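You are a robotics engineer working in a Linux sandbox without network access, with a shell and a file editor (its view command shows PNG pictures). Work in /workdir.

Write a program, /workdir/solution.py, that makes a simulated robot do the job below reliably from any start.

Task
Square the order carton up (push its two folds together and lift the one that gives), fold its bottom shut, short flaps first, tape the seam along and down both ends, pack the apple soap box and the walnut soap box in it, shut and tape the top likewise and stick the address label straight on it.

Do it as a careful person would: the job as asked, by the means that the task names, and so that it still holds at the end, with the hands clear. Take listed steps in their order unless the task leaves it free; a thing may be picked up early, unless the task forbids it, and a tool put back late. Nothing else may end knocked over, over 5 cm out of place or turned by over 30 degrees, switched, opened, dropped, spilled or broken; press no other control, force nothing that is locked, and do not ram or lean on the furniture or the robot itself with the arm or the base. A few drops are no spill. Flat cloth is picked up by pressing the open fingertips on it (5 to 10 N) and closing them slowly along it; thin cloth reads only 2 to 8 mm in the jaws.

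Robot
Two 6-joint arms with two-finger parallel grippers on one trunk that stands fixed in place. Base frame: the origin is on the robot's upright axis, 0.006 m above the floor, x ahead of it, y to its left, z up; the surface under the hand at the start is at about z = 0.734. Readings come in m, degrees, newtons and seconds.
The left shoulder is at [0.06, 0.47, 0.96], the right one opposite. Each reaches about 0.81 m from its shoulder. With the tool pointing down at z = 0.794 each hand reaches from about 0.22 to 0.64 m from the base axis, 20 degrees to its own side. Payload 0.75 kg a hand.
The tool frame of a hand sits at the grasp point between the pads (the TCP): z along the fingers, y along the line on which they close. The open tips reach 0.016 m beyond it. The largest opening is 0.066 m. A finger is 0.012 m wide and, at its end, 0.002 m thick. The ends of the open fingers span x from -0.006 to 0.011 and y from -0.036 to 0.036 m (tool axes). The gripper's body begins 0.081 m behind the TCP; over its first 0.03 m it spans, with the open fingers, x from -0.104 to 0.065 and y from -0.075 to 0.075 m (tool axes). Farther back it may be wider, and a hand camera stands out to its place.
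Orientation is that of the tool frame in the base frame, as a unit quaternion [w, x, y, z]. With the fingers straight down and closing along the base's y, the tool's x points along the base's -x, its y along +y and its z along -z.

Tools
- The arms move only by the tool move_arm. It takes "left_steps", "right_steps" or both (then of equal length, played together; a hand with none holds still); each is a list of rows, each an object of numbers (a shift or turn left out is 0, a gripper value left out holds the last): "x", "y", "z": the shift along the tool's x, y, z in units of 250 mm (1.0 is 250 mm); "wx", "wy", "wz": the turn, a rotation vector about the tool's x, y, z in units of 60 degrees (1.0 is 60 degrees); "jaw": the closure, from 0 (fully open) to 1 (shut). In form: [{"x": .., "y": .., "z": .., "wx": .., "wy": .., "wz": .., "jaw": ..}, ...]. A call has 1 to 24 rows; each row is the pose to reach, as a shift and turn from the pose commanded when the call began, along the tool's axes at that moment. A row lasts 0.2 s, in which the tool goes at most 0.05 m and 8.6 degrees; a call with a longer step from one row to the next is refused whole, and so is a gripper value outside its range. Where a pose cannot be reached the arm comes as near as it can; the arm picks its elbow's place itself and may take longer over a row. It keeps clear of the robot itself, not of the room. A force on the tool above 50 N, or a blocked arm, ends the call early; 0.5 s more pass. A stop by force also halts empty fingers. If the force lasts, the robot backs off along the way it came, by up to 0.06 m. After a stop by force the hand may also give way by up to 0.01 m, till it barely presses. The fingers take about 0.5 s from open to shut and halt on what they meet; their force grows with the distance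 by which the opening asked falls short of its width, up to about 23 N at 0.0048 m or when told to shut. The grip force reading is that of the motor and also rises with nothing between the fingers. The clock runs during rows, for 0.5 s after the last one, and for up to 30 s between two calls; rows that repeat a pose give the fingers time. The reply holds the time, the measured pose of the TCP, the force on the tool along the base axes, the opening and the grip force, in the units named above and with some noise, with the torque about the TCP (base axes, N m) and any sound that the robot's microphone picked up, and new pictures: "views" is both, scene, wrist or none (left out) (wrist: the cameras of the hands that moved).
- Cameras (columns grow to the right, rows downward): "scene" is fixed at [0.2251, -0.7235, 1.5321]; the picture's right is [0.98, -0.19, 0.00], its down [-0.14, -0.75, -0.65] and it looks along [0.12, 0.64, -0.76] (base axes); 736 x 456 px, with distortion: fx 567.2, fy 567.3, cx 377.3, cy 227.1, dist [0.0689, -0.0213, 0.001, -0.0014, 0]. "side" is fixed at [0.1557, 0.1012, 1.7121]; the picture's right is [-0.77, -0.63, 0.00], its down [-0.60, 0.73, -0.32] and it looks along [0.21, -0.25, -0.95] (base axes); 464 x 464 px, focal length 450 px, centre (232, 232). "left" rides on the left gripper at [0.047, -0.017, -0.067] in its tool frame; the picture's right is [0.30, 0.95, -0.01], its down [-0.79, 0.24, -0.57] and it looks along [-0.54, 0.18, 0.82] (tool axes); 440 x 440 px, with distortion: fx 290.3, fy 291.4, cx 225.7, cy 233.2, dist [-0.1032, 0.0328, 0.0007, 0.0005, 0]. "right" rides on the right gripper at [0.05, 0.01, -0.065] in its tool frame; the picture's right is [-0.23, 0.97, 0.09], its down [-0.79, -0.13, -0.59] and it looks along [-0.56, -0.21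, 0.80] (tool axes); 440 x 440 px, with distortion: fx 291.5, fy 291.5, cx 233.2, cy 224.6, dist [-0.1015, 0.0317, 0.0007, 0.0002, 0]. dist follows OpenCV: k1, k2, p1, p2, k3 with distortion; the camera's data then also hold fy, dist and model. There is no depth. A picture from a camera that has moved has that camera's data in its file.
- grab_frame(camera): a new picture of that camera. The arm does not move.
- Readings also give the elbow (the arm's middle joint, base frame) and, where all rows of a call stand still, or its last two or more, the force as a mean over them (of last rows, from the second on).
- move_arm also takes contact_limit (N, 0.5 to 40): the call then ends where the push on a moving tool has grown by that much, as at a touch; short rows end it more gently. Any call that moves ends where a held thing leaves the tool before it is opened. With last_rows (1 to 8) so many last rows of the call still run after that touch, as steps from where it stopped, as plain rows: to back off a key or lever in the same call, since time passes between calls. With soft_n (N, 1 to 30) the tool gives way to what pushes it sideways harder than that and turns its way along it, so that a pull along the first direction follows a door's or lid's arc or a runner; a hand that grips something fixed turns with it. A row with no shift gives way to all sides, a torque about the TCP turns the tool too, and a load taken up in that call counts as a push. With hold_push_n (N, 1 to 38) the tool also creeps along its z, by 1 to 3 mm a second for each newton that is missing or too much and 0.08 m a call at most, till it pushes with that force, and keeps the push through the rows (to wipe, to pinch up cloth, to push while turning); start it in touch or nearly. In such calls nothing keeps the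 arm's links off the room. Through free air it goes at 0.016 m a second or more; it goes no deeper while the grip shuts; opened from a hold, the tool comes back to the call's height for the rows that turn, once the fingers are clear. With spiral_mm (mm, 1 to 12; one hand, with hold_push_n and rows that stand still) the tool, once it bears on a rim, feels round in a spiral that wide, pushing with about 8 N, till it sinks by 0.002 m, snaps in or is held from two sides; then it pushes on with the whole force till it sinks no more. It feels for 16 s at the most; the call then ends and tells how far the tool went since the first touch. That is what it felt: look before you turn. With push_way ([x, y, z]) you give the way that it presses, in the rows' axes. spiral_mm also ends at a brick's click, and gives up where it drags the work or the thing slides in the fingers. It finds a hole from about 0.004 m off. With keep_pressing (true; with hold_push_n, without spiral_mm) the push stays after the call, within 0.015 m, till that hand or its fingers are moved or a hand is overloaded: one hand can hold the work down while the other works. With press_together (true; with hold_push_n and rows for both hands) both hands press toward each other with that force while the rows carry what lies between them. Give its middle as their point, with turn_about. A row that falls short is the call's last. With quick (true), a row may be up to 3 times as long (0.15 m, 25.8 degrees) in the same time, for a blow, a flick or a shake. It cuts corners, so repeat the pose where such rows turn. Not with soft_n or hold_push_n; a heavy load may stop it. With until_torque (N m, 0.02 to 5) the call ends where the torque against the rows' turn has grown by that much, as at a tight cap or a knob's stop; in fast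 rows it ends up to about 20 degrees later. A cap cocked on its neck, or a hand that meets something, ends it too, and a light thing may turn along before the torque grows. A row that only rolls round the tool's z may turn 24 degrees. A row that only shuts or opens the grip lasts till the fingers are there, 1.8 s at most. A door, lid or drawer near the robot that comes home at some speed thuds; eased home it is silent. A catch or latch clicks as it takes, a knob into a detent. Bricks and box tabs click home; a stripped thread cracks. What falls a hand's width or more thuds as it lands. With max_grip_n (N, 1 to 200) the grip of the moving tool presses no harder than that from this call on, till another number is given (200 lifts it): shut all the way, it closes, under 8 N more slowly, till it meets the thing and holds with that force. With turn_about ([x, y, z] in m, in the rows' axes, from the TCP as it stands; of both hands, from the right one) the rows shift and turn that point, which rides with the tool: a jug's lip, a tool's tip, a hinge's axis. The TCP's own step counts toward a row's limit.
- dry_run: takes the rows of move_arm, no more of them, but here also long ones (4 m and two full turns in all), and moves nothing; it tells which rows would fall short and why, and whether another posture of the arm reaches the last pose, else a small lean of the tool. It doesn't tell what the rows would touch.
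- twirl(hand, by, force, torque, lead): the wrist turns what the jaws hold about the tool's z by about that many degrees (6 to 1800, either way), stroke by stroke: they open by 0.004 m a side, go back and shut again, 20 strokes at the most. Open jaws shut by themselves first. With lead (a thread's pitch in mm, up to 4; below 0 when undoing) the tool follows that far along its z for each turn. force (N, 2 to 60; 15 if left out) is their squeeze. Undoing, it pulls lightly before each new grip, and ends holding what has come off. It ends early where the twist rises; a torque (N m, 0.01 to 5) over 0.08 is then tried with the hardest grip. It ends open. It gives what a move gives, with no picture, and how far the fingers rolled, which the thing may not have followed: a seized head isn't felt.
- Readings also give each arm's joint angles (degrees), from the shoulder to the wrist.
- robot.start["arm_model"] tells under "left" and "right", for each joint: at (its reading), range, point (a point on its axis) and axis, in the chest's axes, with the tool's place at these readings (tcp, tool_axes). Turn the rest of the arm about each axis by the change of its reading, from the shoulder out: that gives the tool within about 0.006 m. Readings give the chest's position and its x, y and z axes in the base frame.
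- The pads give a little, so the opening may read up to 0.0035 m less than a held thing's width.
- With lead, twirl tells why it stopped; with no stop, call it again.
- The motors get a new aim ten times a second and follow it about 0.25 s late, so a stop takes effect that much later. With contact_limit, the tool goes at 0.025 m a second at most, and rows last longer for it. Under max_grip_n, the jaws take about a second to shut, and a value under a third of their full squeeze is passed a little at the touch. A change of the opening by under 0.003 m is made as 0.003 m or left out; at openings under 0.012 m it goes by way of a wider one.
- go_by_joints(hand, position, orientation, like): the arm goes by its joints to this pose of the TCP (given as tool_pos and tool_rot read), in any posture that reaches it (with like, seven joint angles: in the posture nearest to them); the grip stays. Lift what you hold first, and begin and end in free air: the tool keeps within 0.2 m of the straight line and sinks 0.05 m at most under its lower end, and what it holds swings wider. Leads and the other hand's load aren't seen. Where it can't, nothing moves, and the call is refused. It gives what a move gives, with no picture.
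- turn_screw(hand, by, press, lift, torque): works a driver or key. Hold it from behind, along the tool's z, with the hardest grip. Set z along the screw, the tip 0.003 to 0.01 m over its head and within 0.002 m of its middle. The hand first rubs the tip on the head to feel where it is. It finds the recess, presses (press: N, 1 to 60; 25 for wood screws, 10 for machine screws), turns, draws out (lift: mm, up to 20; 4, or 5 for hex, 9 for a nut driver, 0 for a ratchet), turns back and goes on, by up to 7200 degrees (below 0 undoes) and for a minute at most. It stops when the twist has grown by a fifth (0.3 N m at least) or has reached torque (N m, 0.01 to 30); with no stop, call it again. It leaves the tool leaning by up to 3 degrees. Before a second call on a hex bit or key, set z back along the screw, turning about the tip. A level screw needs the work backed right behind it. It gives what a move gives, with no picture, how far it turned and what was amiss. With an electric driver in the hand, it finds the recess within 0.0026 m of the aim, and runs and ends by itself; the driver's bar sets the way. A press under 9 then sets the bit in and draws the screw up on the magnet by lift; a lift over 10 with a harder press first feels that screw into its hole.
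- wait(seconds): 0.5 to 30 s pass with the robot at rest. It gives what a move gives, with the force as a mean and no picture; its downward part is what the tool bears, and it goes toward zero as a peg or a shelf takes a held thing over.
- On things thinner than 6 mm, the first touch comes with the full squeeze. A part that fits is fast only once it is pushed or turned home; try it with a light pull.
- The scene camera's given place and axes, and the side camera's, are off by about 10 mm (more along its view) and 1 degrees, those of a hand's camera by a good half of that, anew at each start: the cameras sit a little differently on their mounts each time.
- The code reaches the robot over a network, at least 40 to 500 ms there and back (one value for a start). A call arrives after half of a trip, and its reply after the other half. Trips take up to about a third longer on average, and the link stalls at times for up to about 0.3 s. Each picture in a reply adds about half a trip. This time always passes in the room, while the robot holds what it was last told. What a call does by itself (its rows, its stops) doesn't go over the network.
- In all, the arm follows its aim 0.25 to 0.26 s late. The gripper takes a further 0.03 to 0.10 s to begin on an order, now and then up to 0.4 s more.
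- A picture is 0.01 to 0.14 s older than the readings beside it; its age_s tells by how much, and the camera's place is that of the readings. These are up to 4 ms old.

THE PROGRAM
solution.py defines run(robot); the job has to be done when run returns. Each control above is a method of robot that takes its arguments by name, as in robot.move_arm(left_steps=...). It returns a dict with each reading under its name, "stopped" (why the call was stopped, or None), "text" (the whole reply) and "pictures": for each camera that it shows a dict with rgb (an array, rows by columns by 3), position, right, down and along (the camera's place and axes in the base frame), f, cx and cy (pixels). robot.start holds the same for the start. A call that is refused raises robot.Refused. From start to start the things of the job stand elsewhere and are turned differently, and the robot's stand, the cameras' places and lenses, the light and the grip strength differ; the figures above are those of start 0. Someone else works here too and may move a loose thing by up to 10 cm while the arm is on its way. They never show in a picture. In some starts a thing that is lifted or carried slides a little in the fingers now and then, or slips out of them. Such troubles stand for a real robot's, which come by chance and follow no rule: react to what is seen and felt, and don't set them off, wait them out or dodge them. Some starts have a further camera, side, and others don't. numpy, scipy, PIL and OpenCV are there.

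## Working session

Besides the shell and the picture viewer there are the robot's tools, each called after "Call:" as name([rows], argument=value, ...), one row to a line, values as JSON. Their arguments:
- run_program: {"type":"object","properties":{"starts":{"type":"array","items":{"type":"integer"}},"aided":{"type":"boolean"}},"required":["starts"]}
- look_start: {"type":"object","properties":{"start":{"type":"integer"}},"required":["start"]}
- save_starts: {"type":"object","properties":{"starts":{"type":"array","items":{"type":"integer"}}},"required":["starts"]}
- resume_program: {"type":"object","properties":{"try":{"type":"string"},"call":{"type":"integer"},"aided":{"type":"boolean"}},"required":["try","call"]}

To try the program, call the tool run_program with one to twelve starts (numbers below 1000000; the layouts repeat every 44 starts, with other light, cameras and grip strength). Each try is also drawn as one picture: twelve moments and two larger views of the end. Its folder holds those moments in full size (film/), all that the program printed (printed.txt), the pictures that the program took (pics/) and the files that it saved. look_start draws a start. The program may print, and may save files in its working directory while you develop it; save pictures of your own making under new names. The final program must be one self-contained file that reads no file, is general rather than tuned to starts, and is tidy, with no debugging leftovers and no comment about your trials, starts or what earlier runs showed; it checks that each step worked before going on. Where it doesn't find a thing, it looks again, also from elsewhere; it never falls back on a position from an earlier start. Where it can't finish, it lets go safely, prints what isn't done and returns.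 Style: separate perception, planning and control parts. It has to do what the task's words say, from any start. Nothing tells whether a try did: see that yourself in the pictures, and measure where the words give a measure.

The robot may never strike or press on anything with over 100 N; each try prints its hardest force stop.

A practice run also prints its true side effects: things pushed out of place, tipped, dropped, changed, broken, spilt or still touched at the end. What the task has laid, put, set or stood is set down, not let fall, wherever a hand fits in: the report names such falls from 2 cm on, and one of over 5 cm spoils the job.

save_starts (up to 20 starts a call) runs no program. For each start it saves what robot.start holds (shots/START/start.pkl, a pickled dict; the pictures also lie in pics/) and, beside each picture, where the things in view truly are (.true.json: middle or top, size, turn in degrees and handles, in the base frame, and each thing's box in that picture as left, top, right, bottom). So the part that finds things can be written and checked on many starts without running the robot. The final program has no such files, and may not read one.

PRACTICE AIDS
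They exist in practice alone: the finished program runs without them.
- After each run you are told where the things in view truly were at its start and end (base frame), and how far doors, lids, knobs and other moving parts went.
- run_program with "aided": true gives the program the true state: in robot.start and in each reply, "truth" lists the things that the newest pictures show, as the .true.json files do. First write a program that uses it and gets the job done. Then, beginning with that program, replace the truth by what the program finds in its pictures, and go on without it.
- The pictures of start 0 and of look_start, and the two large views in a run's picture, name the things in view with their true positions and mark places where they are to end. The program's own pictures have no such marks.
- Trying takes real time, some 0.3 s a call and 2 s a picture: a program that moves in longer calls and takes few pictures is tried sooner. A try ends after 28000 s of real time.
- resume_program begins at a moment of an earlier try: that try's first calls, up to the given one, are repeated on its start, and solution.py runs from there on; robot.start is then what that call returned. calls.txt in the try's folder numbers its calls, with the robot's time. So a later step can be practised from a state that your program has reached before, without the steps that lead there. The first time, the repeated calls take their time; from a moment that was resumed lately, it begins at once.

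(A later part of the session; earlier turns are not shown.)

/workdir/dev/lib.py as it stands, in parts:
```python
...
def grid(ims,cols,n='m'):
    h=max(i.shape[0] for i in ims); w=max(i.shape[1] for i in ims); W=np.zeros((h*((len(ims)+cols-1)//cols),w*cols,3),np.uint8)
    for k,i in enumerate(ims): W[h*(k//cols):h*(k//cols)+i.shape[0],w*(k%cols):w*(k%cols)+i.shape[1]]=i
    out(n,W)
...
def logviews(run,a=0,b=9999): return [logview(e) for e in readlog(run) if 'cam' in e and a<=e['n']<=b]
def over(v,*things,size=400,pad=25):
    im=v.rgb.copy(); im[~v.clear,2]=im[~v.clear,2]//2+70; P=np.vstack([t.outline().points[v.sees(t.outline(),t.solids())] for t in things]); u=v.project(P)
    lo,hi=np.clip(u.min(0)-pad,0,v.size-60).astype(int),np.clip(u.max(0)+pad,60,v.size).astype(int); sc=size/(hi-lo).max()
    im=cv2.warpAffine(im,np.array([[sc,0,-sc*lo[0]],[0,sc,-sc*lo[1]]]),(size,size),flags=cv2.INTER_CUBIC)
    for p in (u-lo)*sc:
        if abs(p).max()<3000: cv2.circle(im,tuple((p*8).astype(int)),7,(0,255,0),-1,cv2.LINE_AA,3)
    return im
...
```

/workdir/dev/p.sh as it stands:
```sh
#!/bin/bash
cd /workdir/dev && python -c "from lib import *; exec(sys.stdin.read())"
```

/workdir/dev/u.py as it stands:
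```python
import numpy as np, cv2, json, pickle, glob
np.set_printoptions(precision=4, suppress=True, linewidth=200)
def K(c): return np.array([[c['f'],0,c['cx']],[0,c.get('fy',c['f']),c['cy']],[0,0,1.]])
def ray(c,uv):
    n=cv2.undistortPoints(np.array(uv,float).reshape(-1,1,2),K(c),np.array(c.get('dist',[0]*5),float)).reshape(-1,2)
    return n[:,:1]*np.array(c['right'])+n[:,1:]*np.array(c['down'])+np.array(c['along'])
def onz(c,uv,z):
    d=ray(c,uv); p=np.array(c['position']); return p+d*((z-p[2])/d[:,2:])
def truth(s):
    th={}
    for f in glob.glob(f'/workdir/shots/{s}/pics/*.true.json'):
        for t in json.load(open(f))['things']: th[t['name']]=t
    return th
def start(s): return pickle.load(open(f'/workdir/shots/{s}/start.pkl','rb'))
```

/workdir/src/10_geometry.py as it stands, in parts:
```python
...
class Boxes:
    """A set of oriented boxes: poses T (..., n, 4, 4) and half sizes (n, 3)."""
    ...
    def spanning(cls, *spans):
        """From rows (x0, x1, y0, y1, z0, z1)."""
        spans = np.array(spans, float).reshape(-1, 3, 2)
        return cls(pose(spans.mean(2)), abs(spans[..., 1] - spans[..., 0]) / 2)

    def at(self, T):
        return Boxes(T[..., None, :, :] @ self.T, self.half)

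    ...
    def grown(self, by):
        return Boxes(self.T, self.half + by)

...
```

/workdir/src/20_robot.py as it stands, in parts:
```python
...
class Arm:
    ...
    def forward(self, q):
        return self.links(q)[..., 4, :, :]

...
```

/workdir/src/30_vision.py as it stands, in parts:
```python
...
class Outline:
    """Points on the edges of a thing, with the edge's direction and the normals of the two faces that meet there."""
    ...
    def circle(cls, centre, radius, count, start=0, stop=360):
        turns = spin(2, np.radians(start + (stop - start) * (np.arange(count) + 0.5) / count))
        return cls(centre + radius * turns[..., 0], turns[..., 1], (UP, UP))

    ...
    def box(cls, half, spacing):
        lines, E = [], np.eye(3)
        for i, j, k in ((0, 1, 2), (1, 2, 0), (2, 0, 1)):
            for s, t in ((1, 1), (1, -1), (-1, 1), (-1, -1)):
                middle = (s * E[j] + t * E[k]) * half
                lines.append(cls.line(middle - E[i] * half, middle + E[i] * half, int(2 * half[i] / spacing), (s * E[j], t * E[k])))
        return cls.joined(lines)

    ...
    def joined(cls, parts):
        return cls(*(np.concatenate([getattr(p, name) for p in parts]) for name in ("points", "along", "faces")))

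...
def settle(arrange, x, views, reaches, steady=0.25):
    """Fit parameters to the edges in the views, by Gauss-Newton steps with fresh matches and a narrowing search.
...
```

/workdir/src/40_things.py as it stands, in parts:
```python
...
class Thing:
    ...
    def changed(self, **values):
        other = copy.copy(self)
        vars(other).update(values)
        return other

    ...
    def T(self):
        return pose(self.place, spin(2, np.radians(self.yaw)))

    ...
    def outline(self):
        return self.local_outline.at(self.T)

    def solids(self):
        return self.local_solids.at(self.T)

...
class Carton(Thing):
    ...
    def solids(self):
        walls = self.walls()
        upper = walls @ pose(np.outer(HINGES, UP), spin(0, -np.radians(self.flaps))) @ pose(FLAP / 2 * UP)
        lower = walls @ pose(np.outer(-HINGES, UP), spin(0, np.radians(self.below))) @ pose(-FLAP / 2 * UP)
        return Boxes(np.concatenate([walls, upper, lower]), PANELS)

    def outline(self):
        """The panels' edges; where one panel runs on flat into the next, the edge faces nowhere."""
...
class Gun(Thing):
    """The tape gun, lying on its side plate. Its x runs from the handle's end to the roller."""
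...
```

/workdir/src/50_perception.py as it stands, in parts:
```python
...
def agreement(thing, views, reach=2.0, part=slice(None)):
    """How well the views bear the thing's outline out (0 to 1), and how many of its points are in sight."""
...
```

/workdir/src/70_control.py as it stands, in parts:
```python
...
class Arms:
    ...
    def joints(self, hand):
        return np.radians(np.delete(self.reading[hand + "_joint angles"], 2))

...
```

```bash
cd /workdir; sed -n 60,225p src/30_vision.py; sed -n 136,220p src/50_perception.py
```

```text
    return ((enter < leave) & (enter < 1) & (leave > 0)).any(0)


class View:
    """An undistorted picture with its camera. T is where the camera truly is, as far as known."""

    def __init__(self, name, picture, joints, gaps):
        self.name, self.joints, self.gaps = name, joints, gaps
        self.focal = np.array([picture["f"], picture.get("fy", picture["f"])], float)
        self.centre = np.array([picture["cx"], picture["cy"]], float)
        R = Rotation.from_matrix(np.column_stack([picture["right"], picture["down"], picture["along"]])).as_matrix()
        self.given = self.T = pose(picture["position"], R)
        rgb = np.ascontiguousarray(picture["rgb"], np.uint8)
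        self.size = np.array(rgb.shape[1::-1])
        K = np.array([[self.focal[0], 0, self.centre[0]], [0, self.focal[1], self.centre[1]], [0, 0, 1]])
        source = cv2.initUndistortRectifyMap(K, np.asarray(picture.get("dist", np.zeros(5)), float), None, K,
                                             rgb.shape[1::-1], cv2.CV_32FC2)[0]
        self.rgb = cv2.remap(rgb, source, None, cv2.INTER_CUBIC, borderMode=cv2.BORDER_REPLICATE)
        self.inside = ndimage.binary_erosion(((source >= 0) & (source <= self.size - 1)).all(2), iterations=3)
        self.clear = self.inside
        self.tone = np.log(cv2.GaussianBlur(self.rgb.astype(np.float32), (0, 0), 0.7) + 30)
        self.slopes = [cv2.Scharr(self.tone, -1, dx, 1 - dx, scale=1 / 32) for dx in (1, 0)]
        self._distances, self._tints = None, {}

    @property
    def eye(self):
        return self.T[:3, 3]

    def pixels(self, seen):
        return self.centre + self.focal * seen[..., :2] / np.maximum(seen[..., 2:], 1e-4)

    def project(self, points):
        return self.pixels((points - self.eye) @ self.T[:3, :3])

    def on_level(self, pixels, z):
        """Where the rays through these pixels meet the level plane at height z."""
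        flat = (np.asarray(pixels, float) - self.centre) / self.focal
        rays = flat @ self.T[:3, :2].T + self.T[:3, 2]
        return self.eye + rays * (z - self.eye[2]) / np.minimum(rays[..., 2:], -1e-3)

    def index(self, pixels):
        whole = np.clip(pixels + 0.5, 0, self.size - 1).astype(int)
        return whole[..., 1], whole[..., 0]

    def cover(self, hulls):
        """Leave out the parts of the picture that these convex bodies (given by their corners) fill."""
        covered = np.zeros(self.inside.shape, np.uint8)
        for corners in (hulls - self.eye) @ self.T[:3, :3]:
            front, behind = corners[corners[:, 2] > 0.01], corners[corners[:, 2] <= 0.01]
            cuts = [a + (b - a) * (a[2] - 0.01) / (a[2] - b[2]) for a in front for b in behind]
            if len(front):
                cv2.fillConvexPoly(covered, cv2.convexHull(self.pixels(np.vstack([front, *cuts])).astype(np.int32)), 1)
        self.clear = self.inside & (covered == 0)

    def sees(self, outline, solids):
        sight = unit(self.eye - outline.points)
        facing = ((outline.faces * sight[:, None]).sum(2) > 0.08).any(1)
        return facing & ~hidden(outline.points, self.eye, solids) & (abs((sight * outline.along).sum(1)) < 0.95)

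    def normals(self, outline):
        """Where an outline's points are in the picture, and the directions across it."""
        at = self.project(outline.points)
        return at, unit(self.project(outline.points + 1e-4 * outline.along) - at + 1e-12) @ [[0, 1], [-1, 0]]

    @property
    def distances(self):
        """For faint and for strong edges of each direction: how far each pixel is from one."""
        if self._distances is None:
            dx, dy = self.slopes
            angle = 0.5 * np.arctan2(2 * cv2.blur((dx * dy).sum(2), (3, 3)), cv2.blur((dx * dx - dy * dy).sum(2), (3, 3)))
            grain = np.median(np.hypot(dx, dy).max(2))
            self._distances = np.empty((2, DIRECTIONS) + angle.shape, np.float16)
            for k, least in enumerate((max(0.018, 2.5 * grain), max(0.05, 5 * grain))):
                edges = cv2.Canny((dx * 4000).astype(np.int16), (dy * 4000).astype(np.int16),
                                  float(3000 * least), float(5000 * least), L2gradient=True) > 0
                for d in range(DIRECTIONS):
                    alike = edges & (abs(np.sin(angle - d * np.pi / DIRECTIONS)) < 0.27)
                    self._distances[k, d] = np.minimum(cv2.distanceTransform((~alike).astype(np.uint8), cv2.DIST_L2, 3), 99)
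        return self._distances

    def support(self, at, normals, reach):
        """How well an edge within reach (pixels) bears out each point, from 0 to 1, and whether it is in sight."""
        rows, columns = self.index(at)
        direction = np.round(np.arctan2(normals[..., 1], normals[..., 0]) * DIRECTIONS / np.pi).astype(int) % DIRECTIONS
        off = self.distances[:, direction, rows, columns].astype(np.float32) / reach
        clear = self.clear[rows, columns]
        return np.maximum(1 - off * off, 0).mean(0) * clear, clear

    def likeness(self, points, tint):
        """How well the colour at each point fits the tint, from 0 to 1, and whether it is in sight.

        A tint gives ranges for log(green / red), log(blue / green) and log(green).
        """
        if tint not in self._tints:
            red, green, blue = np.log(cv2.GaussianBlur(self.rgb.astype(np.float32), (0, 0), 1) + 15).transpose(2, 0, 1)
            beyond = [np.maximum(low - value, value - high) for value, (low, high) in zip((green - red, blue - green, green), tint)]
            self._tints[tint] = np.clip(0.8 - np.max(beyond, 0) / 0.12, 0, 1).astype(np.float16)
        at = self.index(self.project(points))
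        return self._tints[tint][at] * self.clear[at], self.clear[at]

    def sample(self, image, at):
        values = cv2.remap(image, np.clip(at, -9, 9999).reshape(len(at), -1, 2).astype(np.float32), None, cv2.INTER_LINEAR)
        return values.reshape(at.shape[:-1] + image.shape[2:])

    def match(self, at, normals, reach):
        """For each point, the likeliest edge on its normal: where it is, and a weight."""
        offsets = np.arange(-np.ceil(2 * reach) - 1, np.ceil(2 * reach) + 2)
        probe = at[:, None] + offsets[:, None] * normals[:, None]
        aside = normals[:, None, ::-1] * [1.2, -1.2]
        dx, dy = (sum(self.sample(slope, probe + k * aside) for k in (-1, 0, 1)) / 3 for slope in self.slopes)
        nx, ny = normals.T[:, :, None, None]
        across = np.sqrt(((dx * nx + dy * ny) ** 2).mean(2))
        strength = np.maximum(across - 1.5 * np.sqrt(((dx * ny - dy * nx) ** 2).mean(2)), 0)[:, 1:-1]
        before, here, after = across[:, :-2], across[:, 1:-1], across[:, 2:]
        place = offsets[1:-1] + 0.5 * (after - before) / np.maximum(2 * here - before - after, 1e-6)
        weight = (here >= before) * (here > after) * strength ** 2 / (strength ** 2 + 0.03 ** 2)
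        best = np.arange(len(at)), (weight * np.exp(-0.5 * (place / reach) ** 2)).argmax(1)
        found = at + np.clip(place[best], -99, 99)[:, None] * normals
        return found, weight[best] * self.clear[self.index(at)] * ~claimed(at, normals, found)


def claimed(at, normals, found):
    """Which found edges lie clearly nearer to another, parallel line of the outline than to the one that sought them."""
    tangents = normals[:, ::-1] * [1, -1]
    across = abs(found @ normals.T - (at * normals).sum(1))
    along = abs(found @ tangents.T - (at * tangents).sum(1))
    return ((abs(normals @ normals.T) > 0.98) & (along < 7) & (across < np.diag(across)[:, None] - 0.6)).any(1)


def settle(arrange, x, views, reaches, steady=0.25):
    """Fit parameters to the edges in the views, by Gauss-Newton steps with fresh matches and a narrowing search.

    x is scaled so that its prior is a unit normal distribution. arrange(x) gives an outline, the boxes that may hide
    it and the pose of each view's camera. Each camera may besides be turned a little, by about steady degrees.
    """
    turns = np.zeros((len(views), 3))

    def seen(x):
        outline, solids, cameras = arrange(x)
        return outline, solids, np.array(cameras) @ pose(R=Rotation.from_rotvec(np.radians(steady) * turns).as_matrix())

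    for reach in reaches:
        outline, solids, cameras = seen(x)
        nudged = [seen(x + nudge) for nudge in 1e-4 * np.eye(len(x))]
        normal, gradient = np.eye(len(x) + turns.size), np.concatenate([x, turns.ravel()])
        for k, view in enumerate(views):
            view.T = cameras[k]
            shown = np.nonzero(view.sees(outline, solids) & view.clear[view.index(view.project(outline.points))])[0]
            if not len(shown):
                continue
            at, normals = view.normals(outline[shown])
            found, weight = view.match(at, normals, reach)
            local = (outline.points[shown] - view.eye) @ view.T[:3, :3]
            moved = [(o.points[shown] - T[k, :3, 3]) @ T[k, :3, :3] for o, _, T in nudged]
            moved += [local - 1e-4 * np.radians(steady) * np.cross(axis, local) for axis in np.eye(3)]
            J = ((view.pixels(np.array(moved)) - at) * normals).sum(2) / 1e-4
            miss = ((at - found) * normals).sum(1)
            weight = weight / (1 + (miss / (0.8 * reach)) ** 2) ** 2
            columns = np.r_[:len(x), len(x) + 3 * k:len(x) + 3 * k + 3]
            normal[np.ix_(columns, columns)] += (J * weight) @ J.T
            gradient[columns] += J @ (weight * miss)
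        step = np.linalg.solve(normal, gradient)
        x, turns = x - step[:len(x)], turns - step[len(x):].reshape(-1, 3)
    for view, camera in zip(views, arrange(x)[2]):
        view.T = camera
    return x

    def __init__(self, cameras):
        self.cameras = list(cameras)
        self.arms = {hand: Arm(hand) for hand in HANDS}
        self.adopt(np.zeros(24 + 6 * len(self.cameras)))

    def adopt(self, x):
        self.x = x
        for arm, errors in zip(self.arms.values(), x[:24].reshape(2, 12) * self.ARM):
            arm.base, arm.offsets = pose(arm.shoulder) @ untwist(errors[:6]), errors[6:]
        doubts = [self.HAND_CAMERA if name in HANDS else self.FIXED_CAMERA for name in self.cameras]
        self.mounts = dict(zip(self.cameras, untwist(x[24:].reshape(-1, 6) * doubts)))

    def true_poses(self, views):
        poses = np.array([view.given @ self.mounts[view.name] for view in views])
        for hand, arm in self.arms.items():
            own = [k for k, view in enumerate(views) if view.name == hand]
            if own:
                q = np.array([views[k].joints[hand] for k in own])
                poses[own] = arm.forward(q) @ inverse(Arm(hand).forward(q)) @ poses[own]
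        return poses

    def prepare(self, view, margin=0.008, also=Boxes()):
        """Put a view's camera where it truly is, and leave the robot out of its picture."""
        view.T = self.true_poses([view])[0]
        hulls = [STAND.grown(0.004).corners(), also.corners()]
        for hand, arm in self.arms.items():
            q, gap = view.joints[hand], view.gaps[hand]
            own = hand == view.name
            hulls.append(apply(arm.forward(q), finger_wedges(gap)) if own else arm.boxes(q, gap).grown(margin).corners())
        view.cover(np.concatenate(hulls))
        return view

    def improve(self, things, views, reaches, steady=0.15):
        """Fit the errors, the table's height and the places of the things to the views, all together."""
        count = len(self.x)

        def moved(x):
            steps = x[count + 1:].reshape(-1, 3) * (0.03, 0.03, 5)
            return [thing.changed(x=thing.x + dx, y=thing.y + dy, yaw=thing.yaw + turn, table=things[0].table + 0.03 * x[count])
                    for thing, (dx, dy, turn) in zip(things, steps)]

        def arrange(x):
            self.adopt(x[:count])
            now = moved(x)
            return Outline.joined([thing.outline() for thing in now]), sum((thing.solids() for thing in now), Boxes()), self.true_poses(views)

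        return moved(settle(arrange, np.r_[self.x, np.zeros(1 + 3 * len(things))], views, reaches, steady))

    def rough(self, carton, views):
        """A first calibration, from fitting each view's camera to the flat carton on its own."""
        poses = [pose_over(carton, view) for view in views]
        weights = np.array([np.clip(evidence(carton, [view]) / 30, 0, 1) for view in views])
        marks = carton.outline().points[::40]

        def sights(cameras):
            return (marks - cameras[:, None, :3, 3]) @ cameras[:, :3, :3]

        wanted = sights(np.array(poses))

        def misfit(x):
            self.adopt(x[4:])
            cameras = pose(x[:3] * 0.02) @ about(carton.place, UP, x[3] * 2) @ self.true_poses(views)
            off = (sights(cameras) - wanted).reshape(len(views), -1) / (0.004 * np.sqrt(len(marks)))
            size = (off * off).sum(1, keepdims=True) + 1e-9
            return np.r_[x, (2 * weights[:, None] * off * np.sqrt(6 * np.log1p(size / 6) / size)).ravel()]

        x = least_squares(misfit, np.zeros(4 + len(self.x))).x
        self.adopt(x[4:])
        place = carton.place - x[:3] * 0.02
        return carton.changed(x=place[0], y=place[1], table=place[2], yaw=carton.yaw - x[3] * 2)


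def pose_over(thing, view):
    """Find a camera's pose from a thing in its picture, though its reading may be off by ten degrees."""
    outline, solids = thing.outline(), thing.solids()
    shown = outline[view.sees(outline, solids)][::3]
    span = 11 if view.name in HANDS else 2
    turns = np.stack(np.meshgrid(spread(span, 1), spread(span, 1), spread(span, 2.5)), -1).reshape(-1, 3)
    turns = Rotation.from_rotvec(np.radians(turns)).as_matrix()
    support, clear = view.support(view.pixels((shown.points - view.eye) @ view.T[:3, :3] @ turns), view.normals(shown)[1], 7)
    start = view.T @ pose(R=turns[(support - CHANCE * clear).sum(1).argmax()])
    settle(lambda x: (outline, solids, [start @ untwist(x * np.repeat([0.006, 0.03], 3))]), np.zeros(6), [view], (6, 4, 3, 2, 1.3, 1))
    return view.T
```

```bash
cd /workdir; cat dev/lib.py | head -70; grep -n "gun\|grip" runs/055_start3/dbg.txt runs/057_start3/dbg.txt | cut -c1-230 | head -20
```

```text
import os; os.environ["OMP_NUM_THREADS"]=os.environ["OPENBLAS_NUM_THREADS"]="1"
import sys,glob; sys.path.insert(0,'/workdir/dev')
import pickle,json,time
from u import truth,start
for f in sorted(glob.glob('/workdir/src/*.py')): exec(compile(open(f).read(),f,'exec'))
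np.set_printoptions(precision=4, suppress=True, linewidth=220)
def out(n,im): cv2.imwrite('/workdir/pics/'+n+'.png',im[:,:,::-1])
def mkview(cam,pic,rd): return View(cam,pic,{h:np.radians(np.delete(rd[h+'_joint angles'],2)) for h in HANDS},{h:rd[h+'_finger_gap'] for h in HANDS})
def dots(v,*sets,sc=2):
    im=cv2.resize(v.rgb,None,fx=sc,fy=sc,interpolation=cv2.INTER_CUBIC); m=cv2.resize((~v.clear).astype(np.uint8),im.shape[1::-1],interpolation=cv2.INTER_NEAREST)>0; im[m,2]=im[m,2]//2+90
    for P,col in zip(sets,((0,255,0),(0,128,255),(255,255,0))):
        for u in v.project(P):
            if abs(u).max()<3000: cv2.circle(im,tuple((((u+.5)*sc-.5)*8).astype(int)),9,col,-1,cv2.LINE_AA,3)
    return im
def grid(ims,cols,n='m'):
    h=max(i.shape[0] for i in ims); w=max(i.shape[1] for i in ims); W=np.zeros((h*((len(ims)+cols-1)//cols),w*cols,3),np.uint8)
    for k,i in enumerate(ims): W[h*(k//cols):h*(k//cols)+i.shape[0],w*(k%cols):w*(k%cols)+i.shape[1]]=i
    out(n,W)
def readlog(run):
    L=[]
    with open(glob.glob(f'/workdir/runs/{run}*/log.pkl')[0] if '_' not in str(run) else f'/workdir/runs/{run}/log.pkl','rb') as f:
        while True:
            try: L.append(pickle.load(f))
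            except EOFError: return L
def logview(e,x=None):
    cal=Calibration(e['cams']); cal.adopt(e['cal'] if x is None else x); v=mkview(e['cam'],dict(e['pic'],rgb=cv2.imdecode(e['pic']['rgb'],1)),e['read']); v.n=e['n']
    v.truth={t['name'].replace('order carton ',''):t for t in e['truth'] or []}; v.cal=cal; v.things={}; v.force=e['force']
    for n,(c,d) in e['things'].items(): t=v.things[n]=object.__new__(globals()[c]); vars(t).update(d)
    return cal.prepare(v)
def logviews(run,a=0,b=9999): return [logview(e) for e in readlog(run) if 'cam' in e and a<=e['n']<=b]
def over(v,*things,size=400,pad=25):
    im=v.rgb.copy(); im[~v.clear,2]=im[~v.clear,2]//2+70; P=np.vstack([t.outline().points[v.sees(t.outline(),t.solids())] for t in things]); u=v.project(P)
    lo,hi=np.clip(u.min(0)-pad,0,v.size-60).astype(int),np.clip(u.max(0)+pad,60,v.size).astype(int); sc=size/(hi-lo).max()
    im=cv2.warpAffine(im,np.array([[sc,0,-sc*lo[0]],[0,sc,-sc*lo[1]]]),(size,size),flags=cv2.INTER_CUBIC)
    for p in (u-lo)*sc:
        if abs(p).max()<3000: cv2.circle(im,tuple((p*8).astype(int)),7,(0,255,0),-1,cv2.LINE_AA,3)
    return im
import types; sys.modules['sol']=sys.modules[__name__]
exec(open('/workdir/dev/why.py').read())
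def D(*a): print(*a)
def loadck(p): return pickle.load(open(glob.glob('/workdir/runs/'+p.replace('/','*/ck_')+'.pkl')[0],'rb'))[2]
runs/055_start3/dbg.txt:6:260 371s gun {'pivot': 42} 0.467
runs/055_start3/dbg.txt:7:264 377s   see gun {'x': 0.506, 'y': -0.495, 'yaw': 15.5, 'table': 0.738} agr [(0.8, 19), (0.7, 94), (0.26, 109)] res 0.95 err [2. 0. 1.] 4.5
runs/055_start3/dbg.txt:8:264 377s gun {'pivot': 42} 0.099
runs/055_start3/dbg.txt:9:268 379s   see gun {'x': 0.504, 'y': -0.493, 'yaw': 12.4, 'table': 0.738} agr [(0.86, 20), (0.79, 116), (0.4, 108)] res 0.81 err [-0.  2.  1.] 1.4
runs/055_start3/dbg.txt:10:268 379s gun {'pivot': 42} 0.095
runs/055_start3/dbg.txt:11:272 381s   see gun {'x': 0.505, 'y': -0.491, 'yaw': 10.4, 'table': 0.738} agr [(0.73, 20), (0.76, 112), (0.25, 109)] res 0.80 err [1. 4. 1.] -0.6
runs/055_start3/dbg.txt:13:282 390s grip 0.022
runs/055_start3/dbg.txt:18:289 394s CK gun
runs/057_start3/dbg.txt:4:394 498s   see gun {'x': 0.523, 'y': -0.511, 'yaw': 4.6, 'table': 0.738} agr [(0.94, 4), (0.72, 102), (0.47, 92)] res 0.88 err [1. 3. 1.] 0.6
```

```bash
cd /workdir; dev/p.sh <<'EOF'
V=[v for v in logviews('055',261,300)+logviews('057',385,395) if v.name in('right','side')]
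ims=[]
for v in V:
    t=v.truth.get('red tape gun'); print(v.n,v.name,t and (t['centre'],t['yaw'],t.get('tilt')), v.cal.arms['right'].forward(v.joints['right'])[:3,3])
    if t and (v.name=='right' and v.n not in(264,268) or v.n==271):
        g=Gun(*t['centre'][:2],t['yaw'],t['centre'][2]-.029); ims.append(over(v,g,size=500,pad=60))
grid(ims[:6],3)
EOF
```

```text
263 side ([0.504, -0.495, 0.766], 11.0, 0) [ 0.4699 -0.5159  0.8393]
264 right ([0.504, -0.495, 0.766], 11.0, 0) [ 0.4699 -0.5159  0.8393]
267 side ([0.504, -0.495, 0.766], 11.0, 0) [ 0.4732 -0.5208  0.8379]
268 right ([0.504, -0.495, 0.766], 11.0, 0) [ 0.4732 -0.5208  0.8379]
271 side ([0.504, -0.495, 0.766], 11.0, 0) [ 0.4709 -0.5196  0.837 ]
272 right ([0.504, -0.495, 0.766], 11.0, 0) [ 0.4709 -0.5196  0.837 ]
280 side ([0.504, -0.495, 0.766], 11.0, 0) [ 0.4711 -0.5164  0.7697]
281 right ([0.504, -0.495, 0.766], 11.0, 0) [ 0.4711 -0.5164  0.7697]
284 side ([0.504, -0.493, 0.767], 10.0, 0) [ 0.47   -0.5159  0.7689]
285 right ([0.504, -0.493, 0.767], 10.0, 0) [ 0.47   -0.5159  0.7689]
288 side ([0.499, -0.491, 0.858], 10.0, 1) [ 0.4655 -0.515   0.8614]
289 right ([0.499, -0.491, 0.858], 10.0, 1) [ 0.4655 -0.515   0.8614]
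293 side ([0.533, -0.237, 0.989], -179.0, 89) [ 0.5216 -0.2247  1.029 ]
296 side ([0.533, -0.237, 0.989], 178.0, 89) [ 0.5219 -0.2242  1.03  ]
298 right ([0.533, -0.237, 0.989], 178.0, 89) [ 0.5219 -0.2242  1.03  ]
389 side ([0.509, -0.494, 0.8], 8.0, 1) [ 0.4721 -0.5158  0.8031]
393 side ([0.522, -0.514, 0.766], 4.0, 0) [ 0.4679 -0.5156  0.8365]
394 right ([0.522, -0.514, 0.766], 4.0, 0) [ 0.4679 -0.5156  0.8365]
```

View /workdir/pics/m.png

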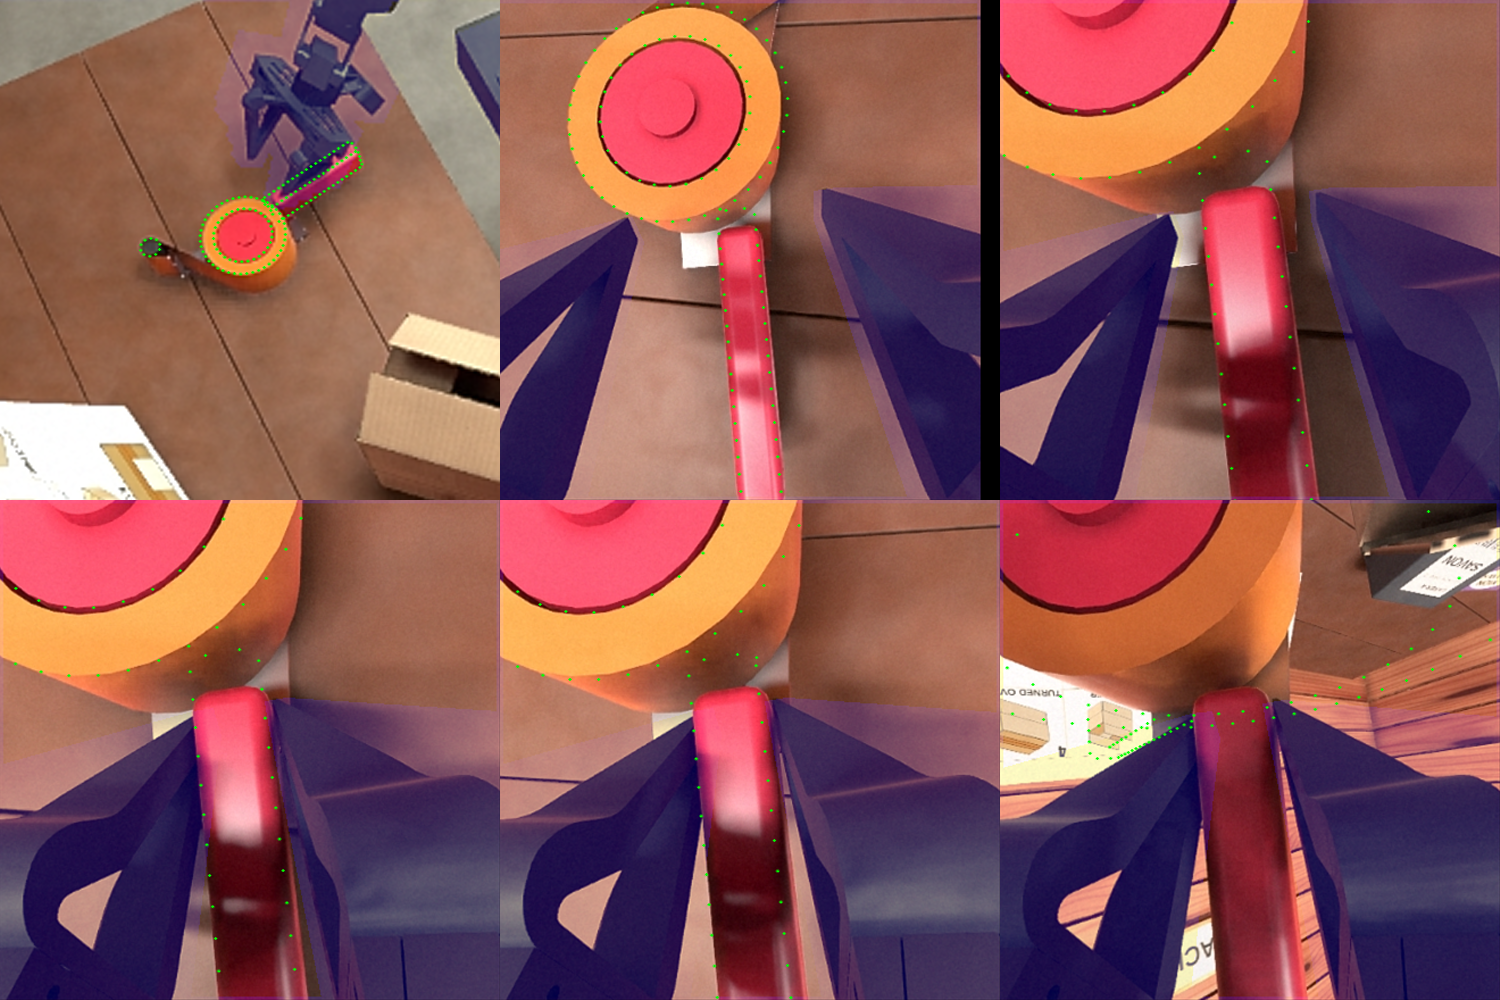

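```bash
cd /workdir; dev/p.sh <<'EOF'
V=[v for v in logviews('055',261,282)+logviews('057',392,395) if v.name in('right','side') and 'red tape gun' in v.truth]
V=[v for v in V if v.n<300]
g=Gun(.504,-.495,11,.738)
p0=np.array([.038,.0095,.056,.054,.0375,.057,-.027,-.029,-.006,.046,.013,.062]); sc=.003
def model(p):
    h=Boxes.spanning((-.152,p[6],p[7],p[8],.013,p[9]))
    o=Outline.joined([Outline.circle((p[0],p[1],p[2]),p[3],60),Outline.circle((p[0],p[1],p[5]),p[4],44),Outline.circle((p[0],p[1],p[11]),p[10],16),Outline.box(h.half[0],.004).at(h.T[0])])
    return g.changed(local_outline=o,local_solids=Gun.local_solids[:3].grown(-.003)+h)
cams=[v.T for v in V]
x=settle(lambda x:(model(p0+sc*x).outline(),model(p0+sc*x).solids(),cams),np.zeros(12),V,(8,6,4,3,2,1.5,1,1))
p=p0+sc*x; print(p); print([(v.n,agreement(model(p),[v])) for v in V])
grid([over(v,model(p),size=500,pad=30) for v in V if v.n in(271,272,281)],3)
EOF
```

```text
[ 0.0393  0.0104  0.0517  0.0543  0.0369  0.053  -0.0236 -0.0285 -0.0061  0.0391  0.014   0.0556]
[(263, (np.float64(0.7665103013348428), np.int64(157))), (264, (np.float64(0.8006614644259693), np.int64(187))), (267, (np.float64(0.7918591932816939), np.int64(176))), (268, (np.float64(0.7109245259494068), np.int64(187))), (271, (np.float64(0.775391788017459), np.int64(164))), (272, (np.float64(0.8047342555408172), np.int64(187))), (280, (np.float64(0.7454235009979784), np.int64(114))), (281, (np.float64(0.7667284256372696), np.int64(78)))]
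```

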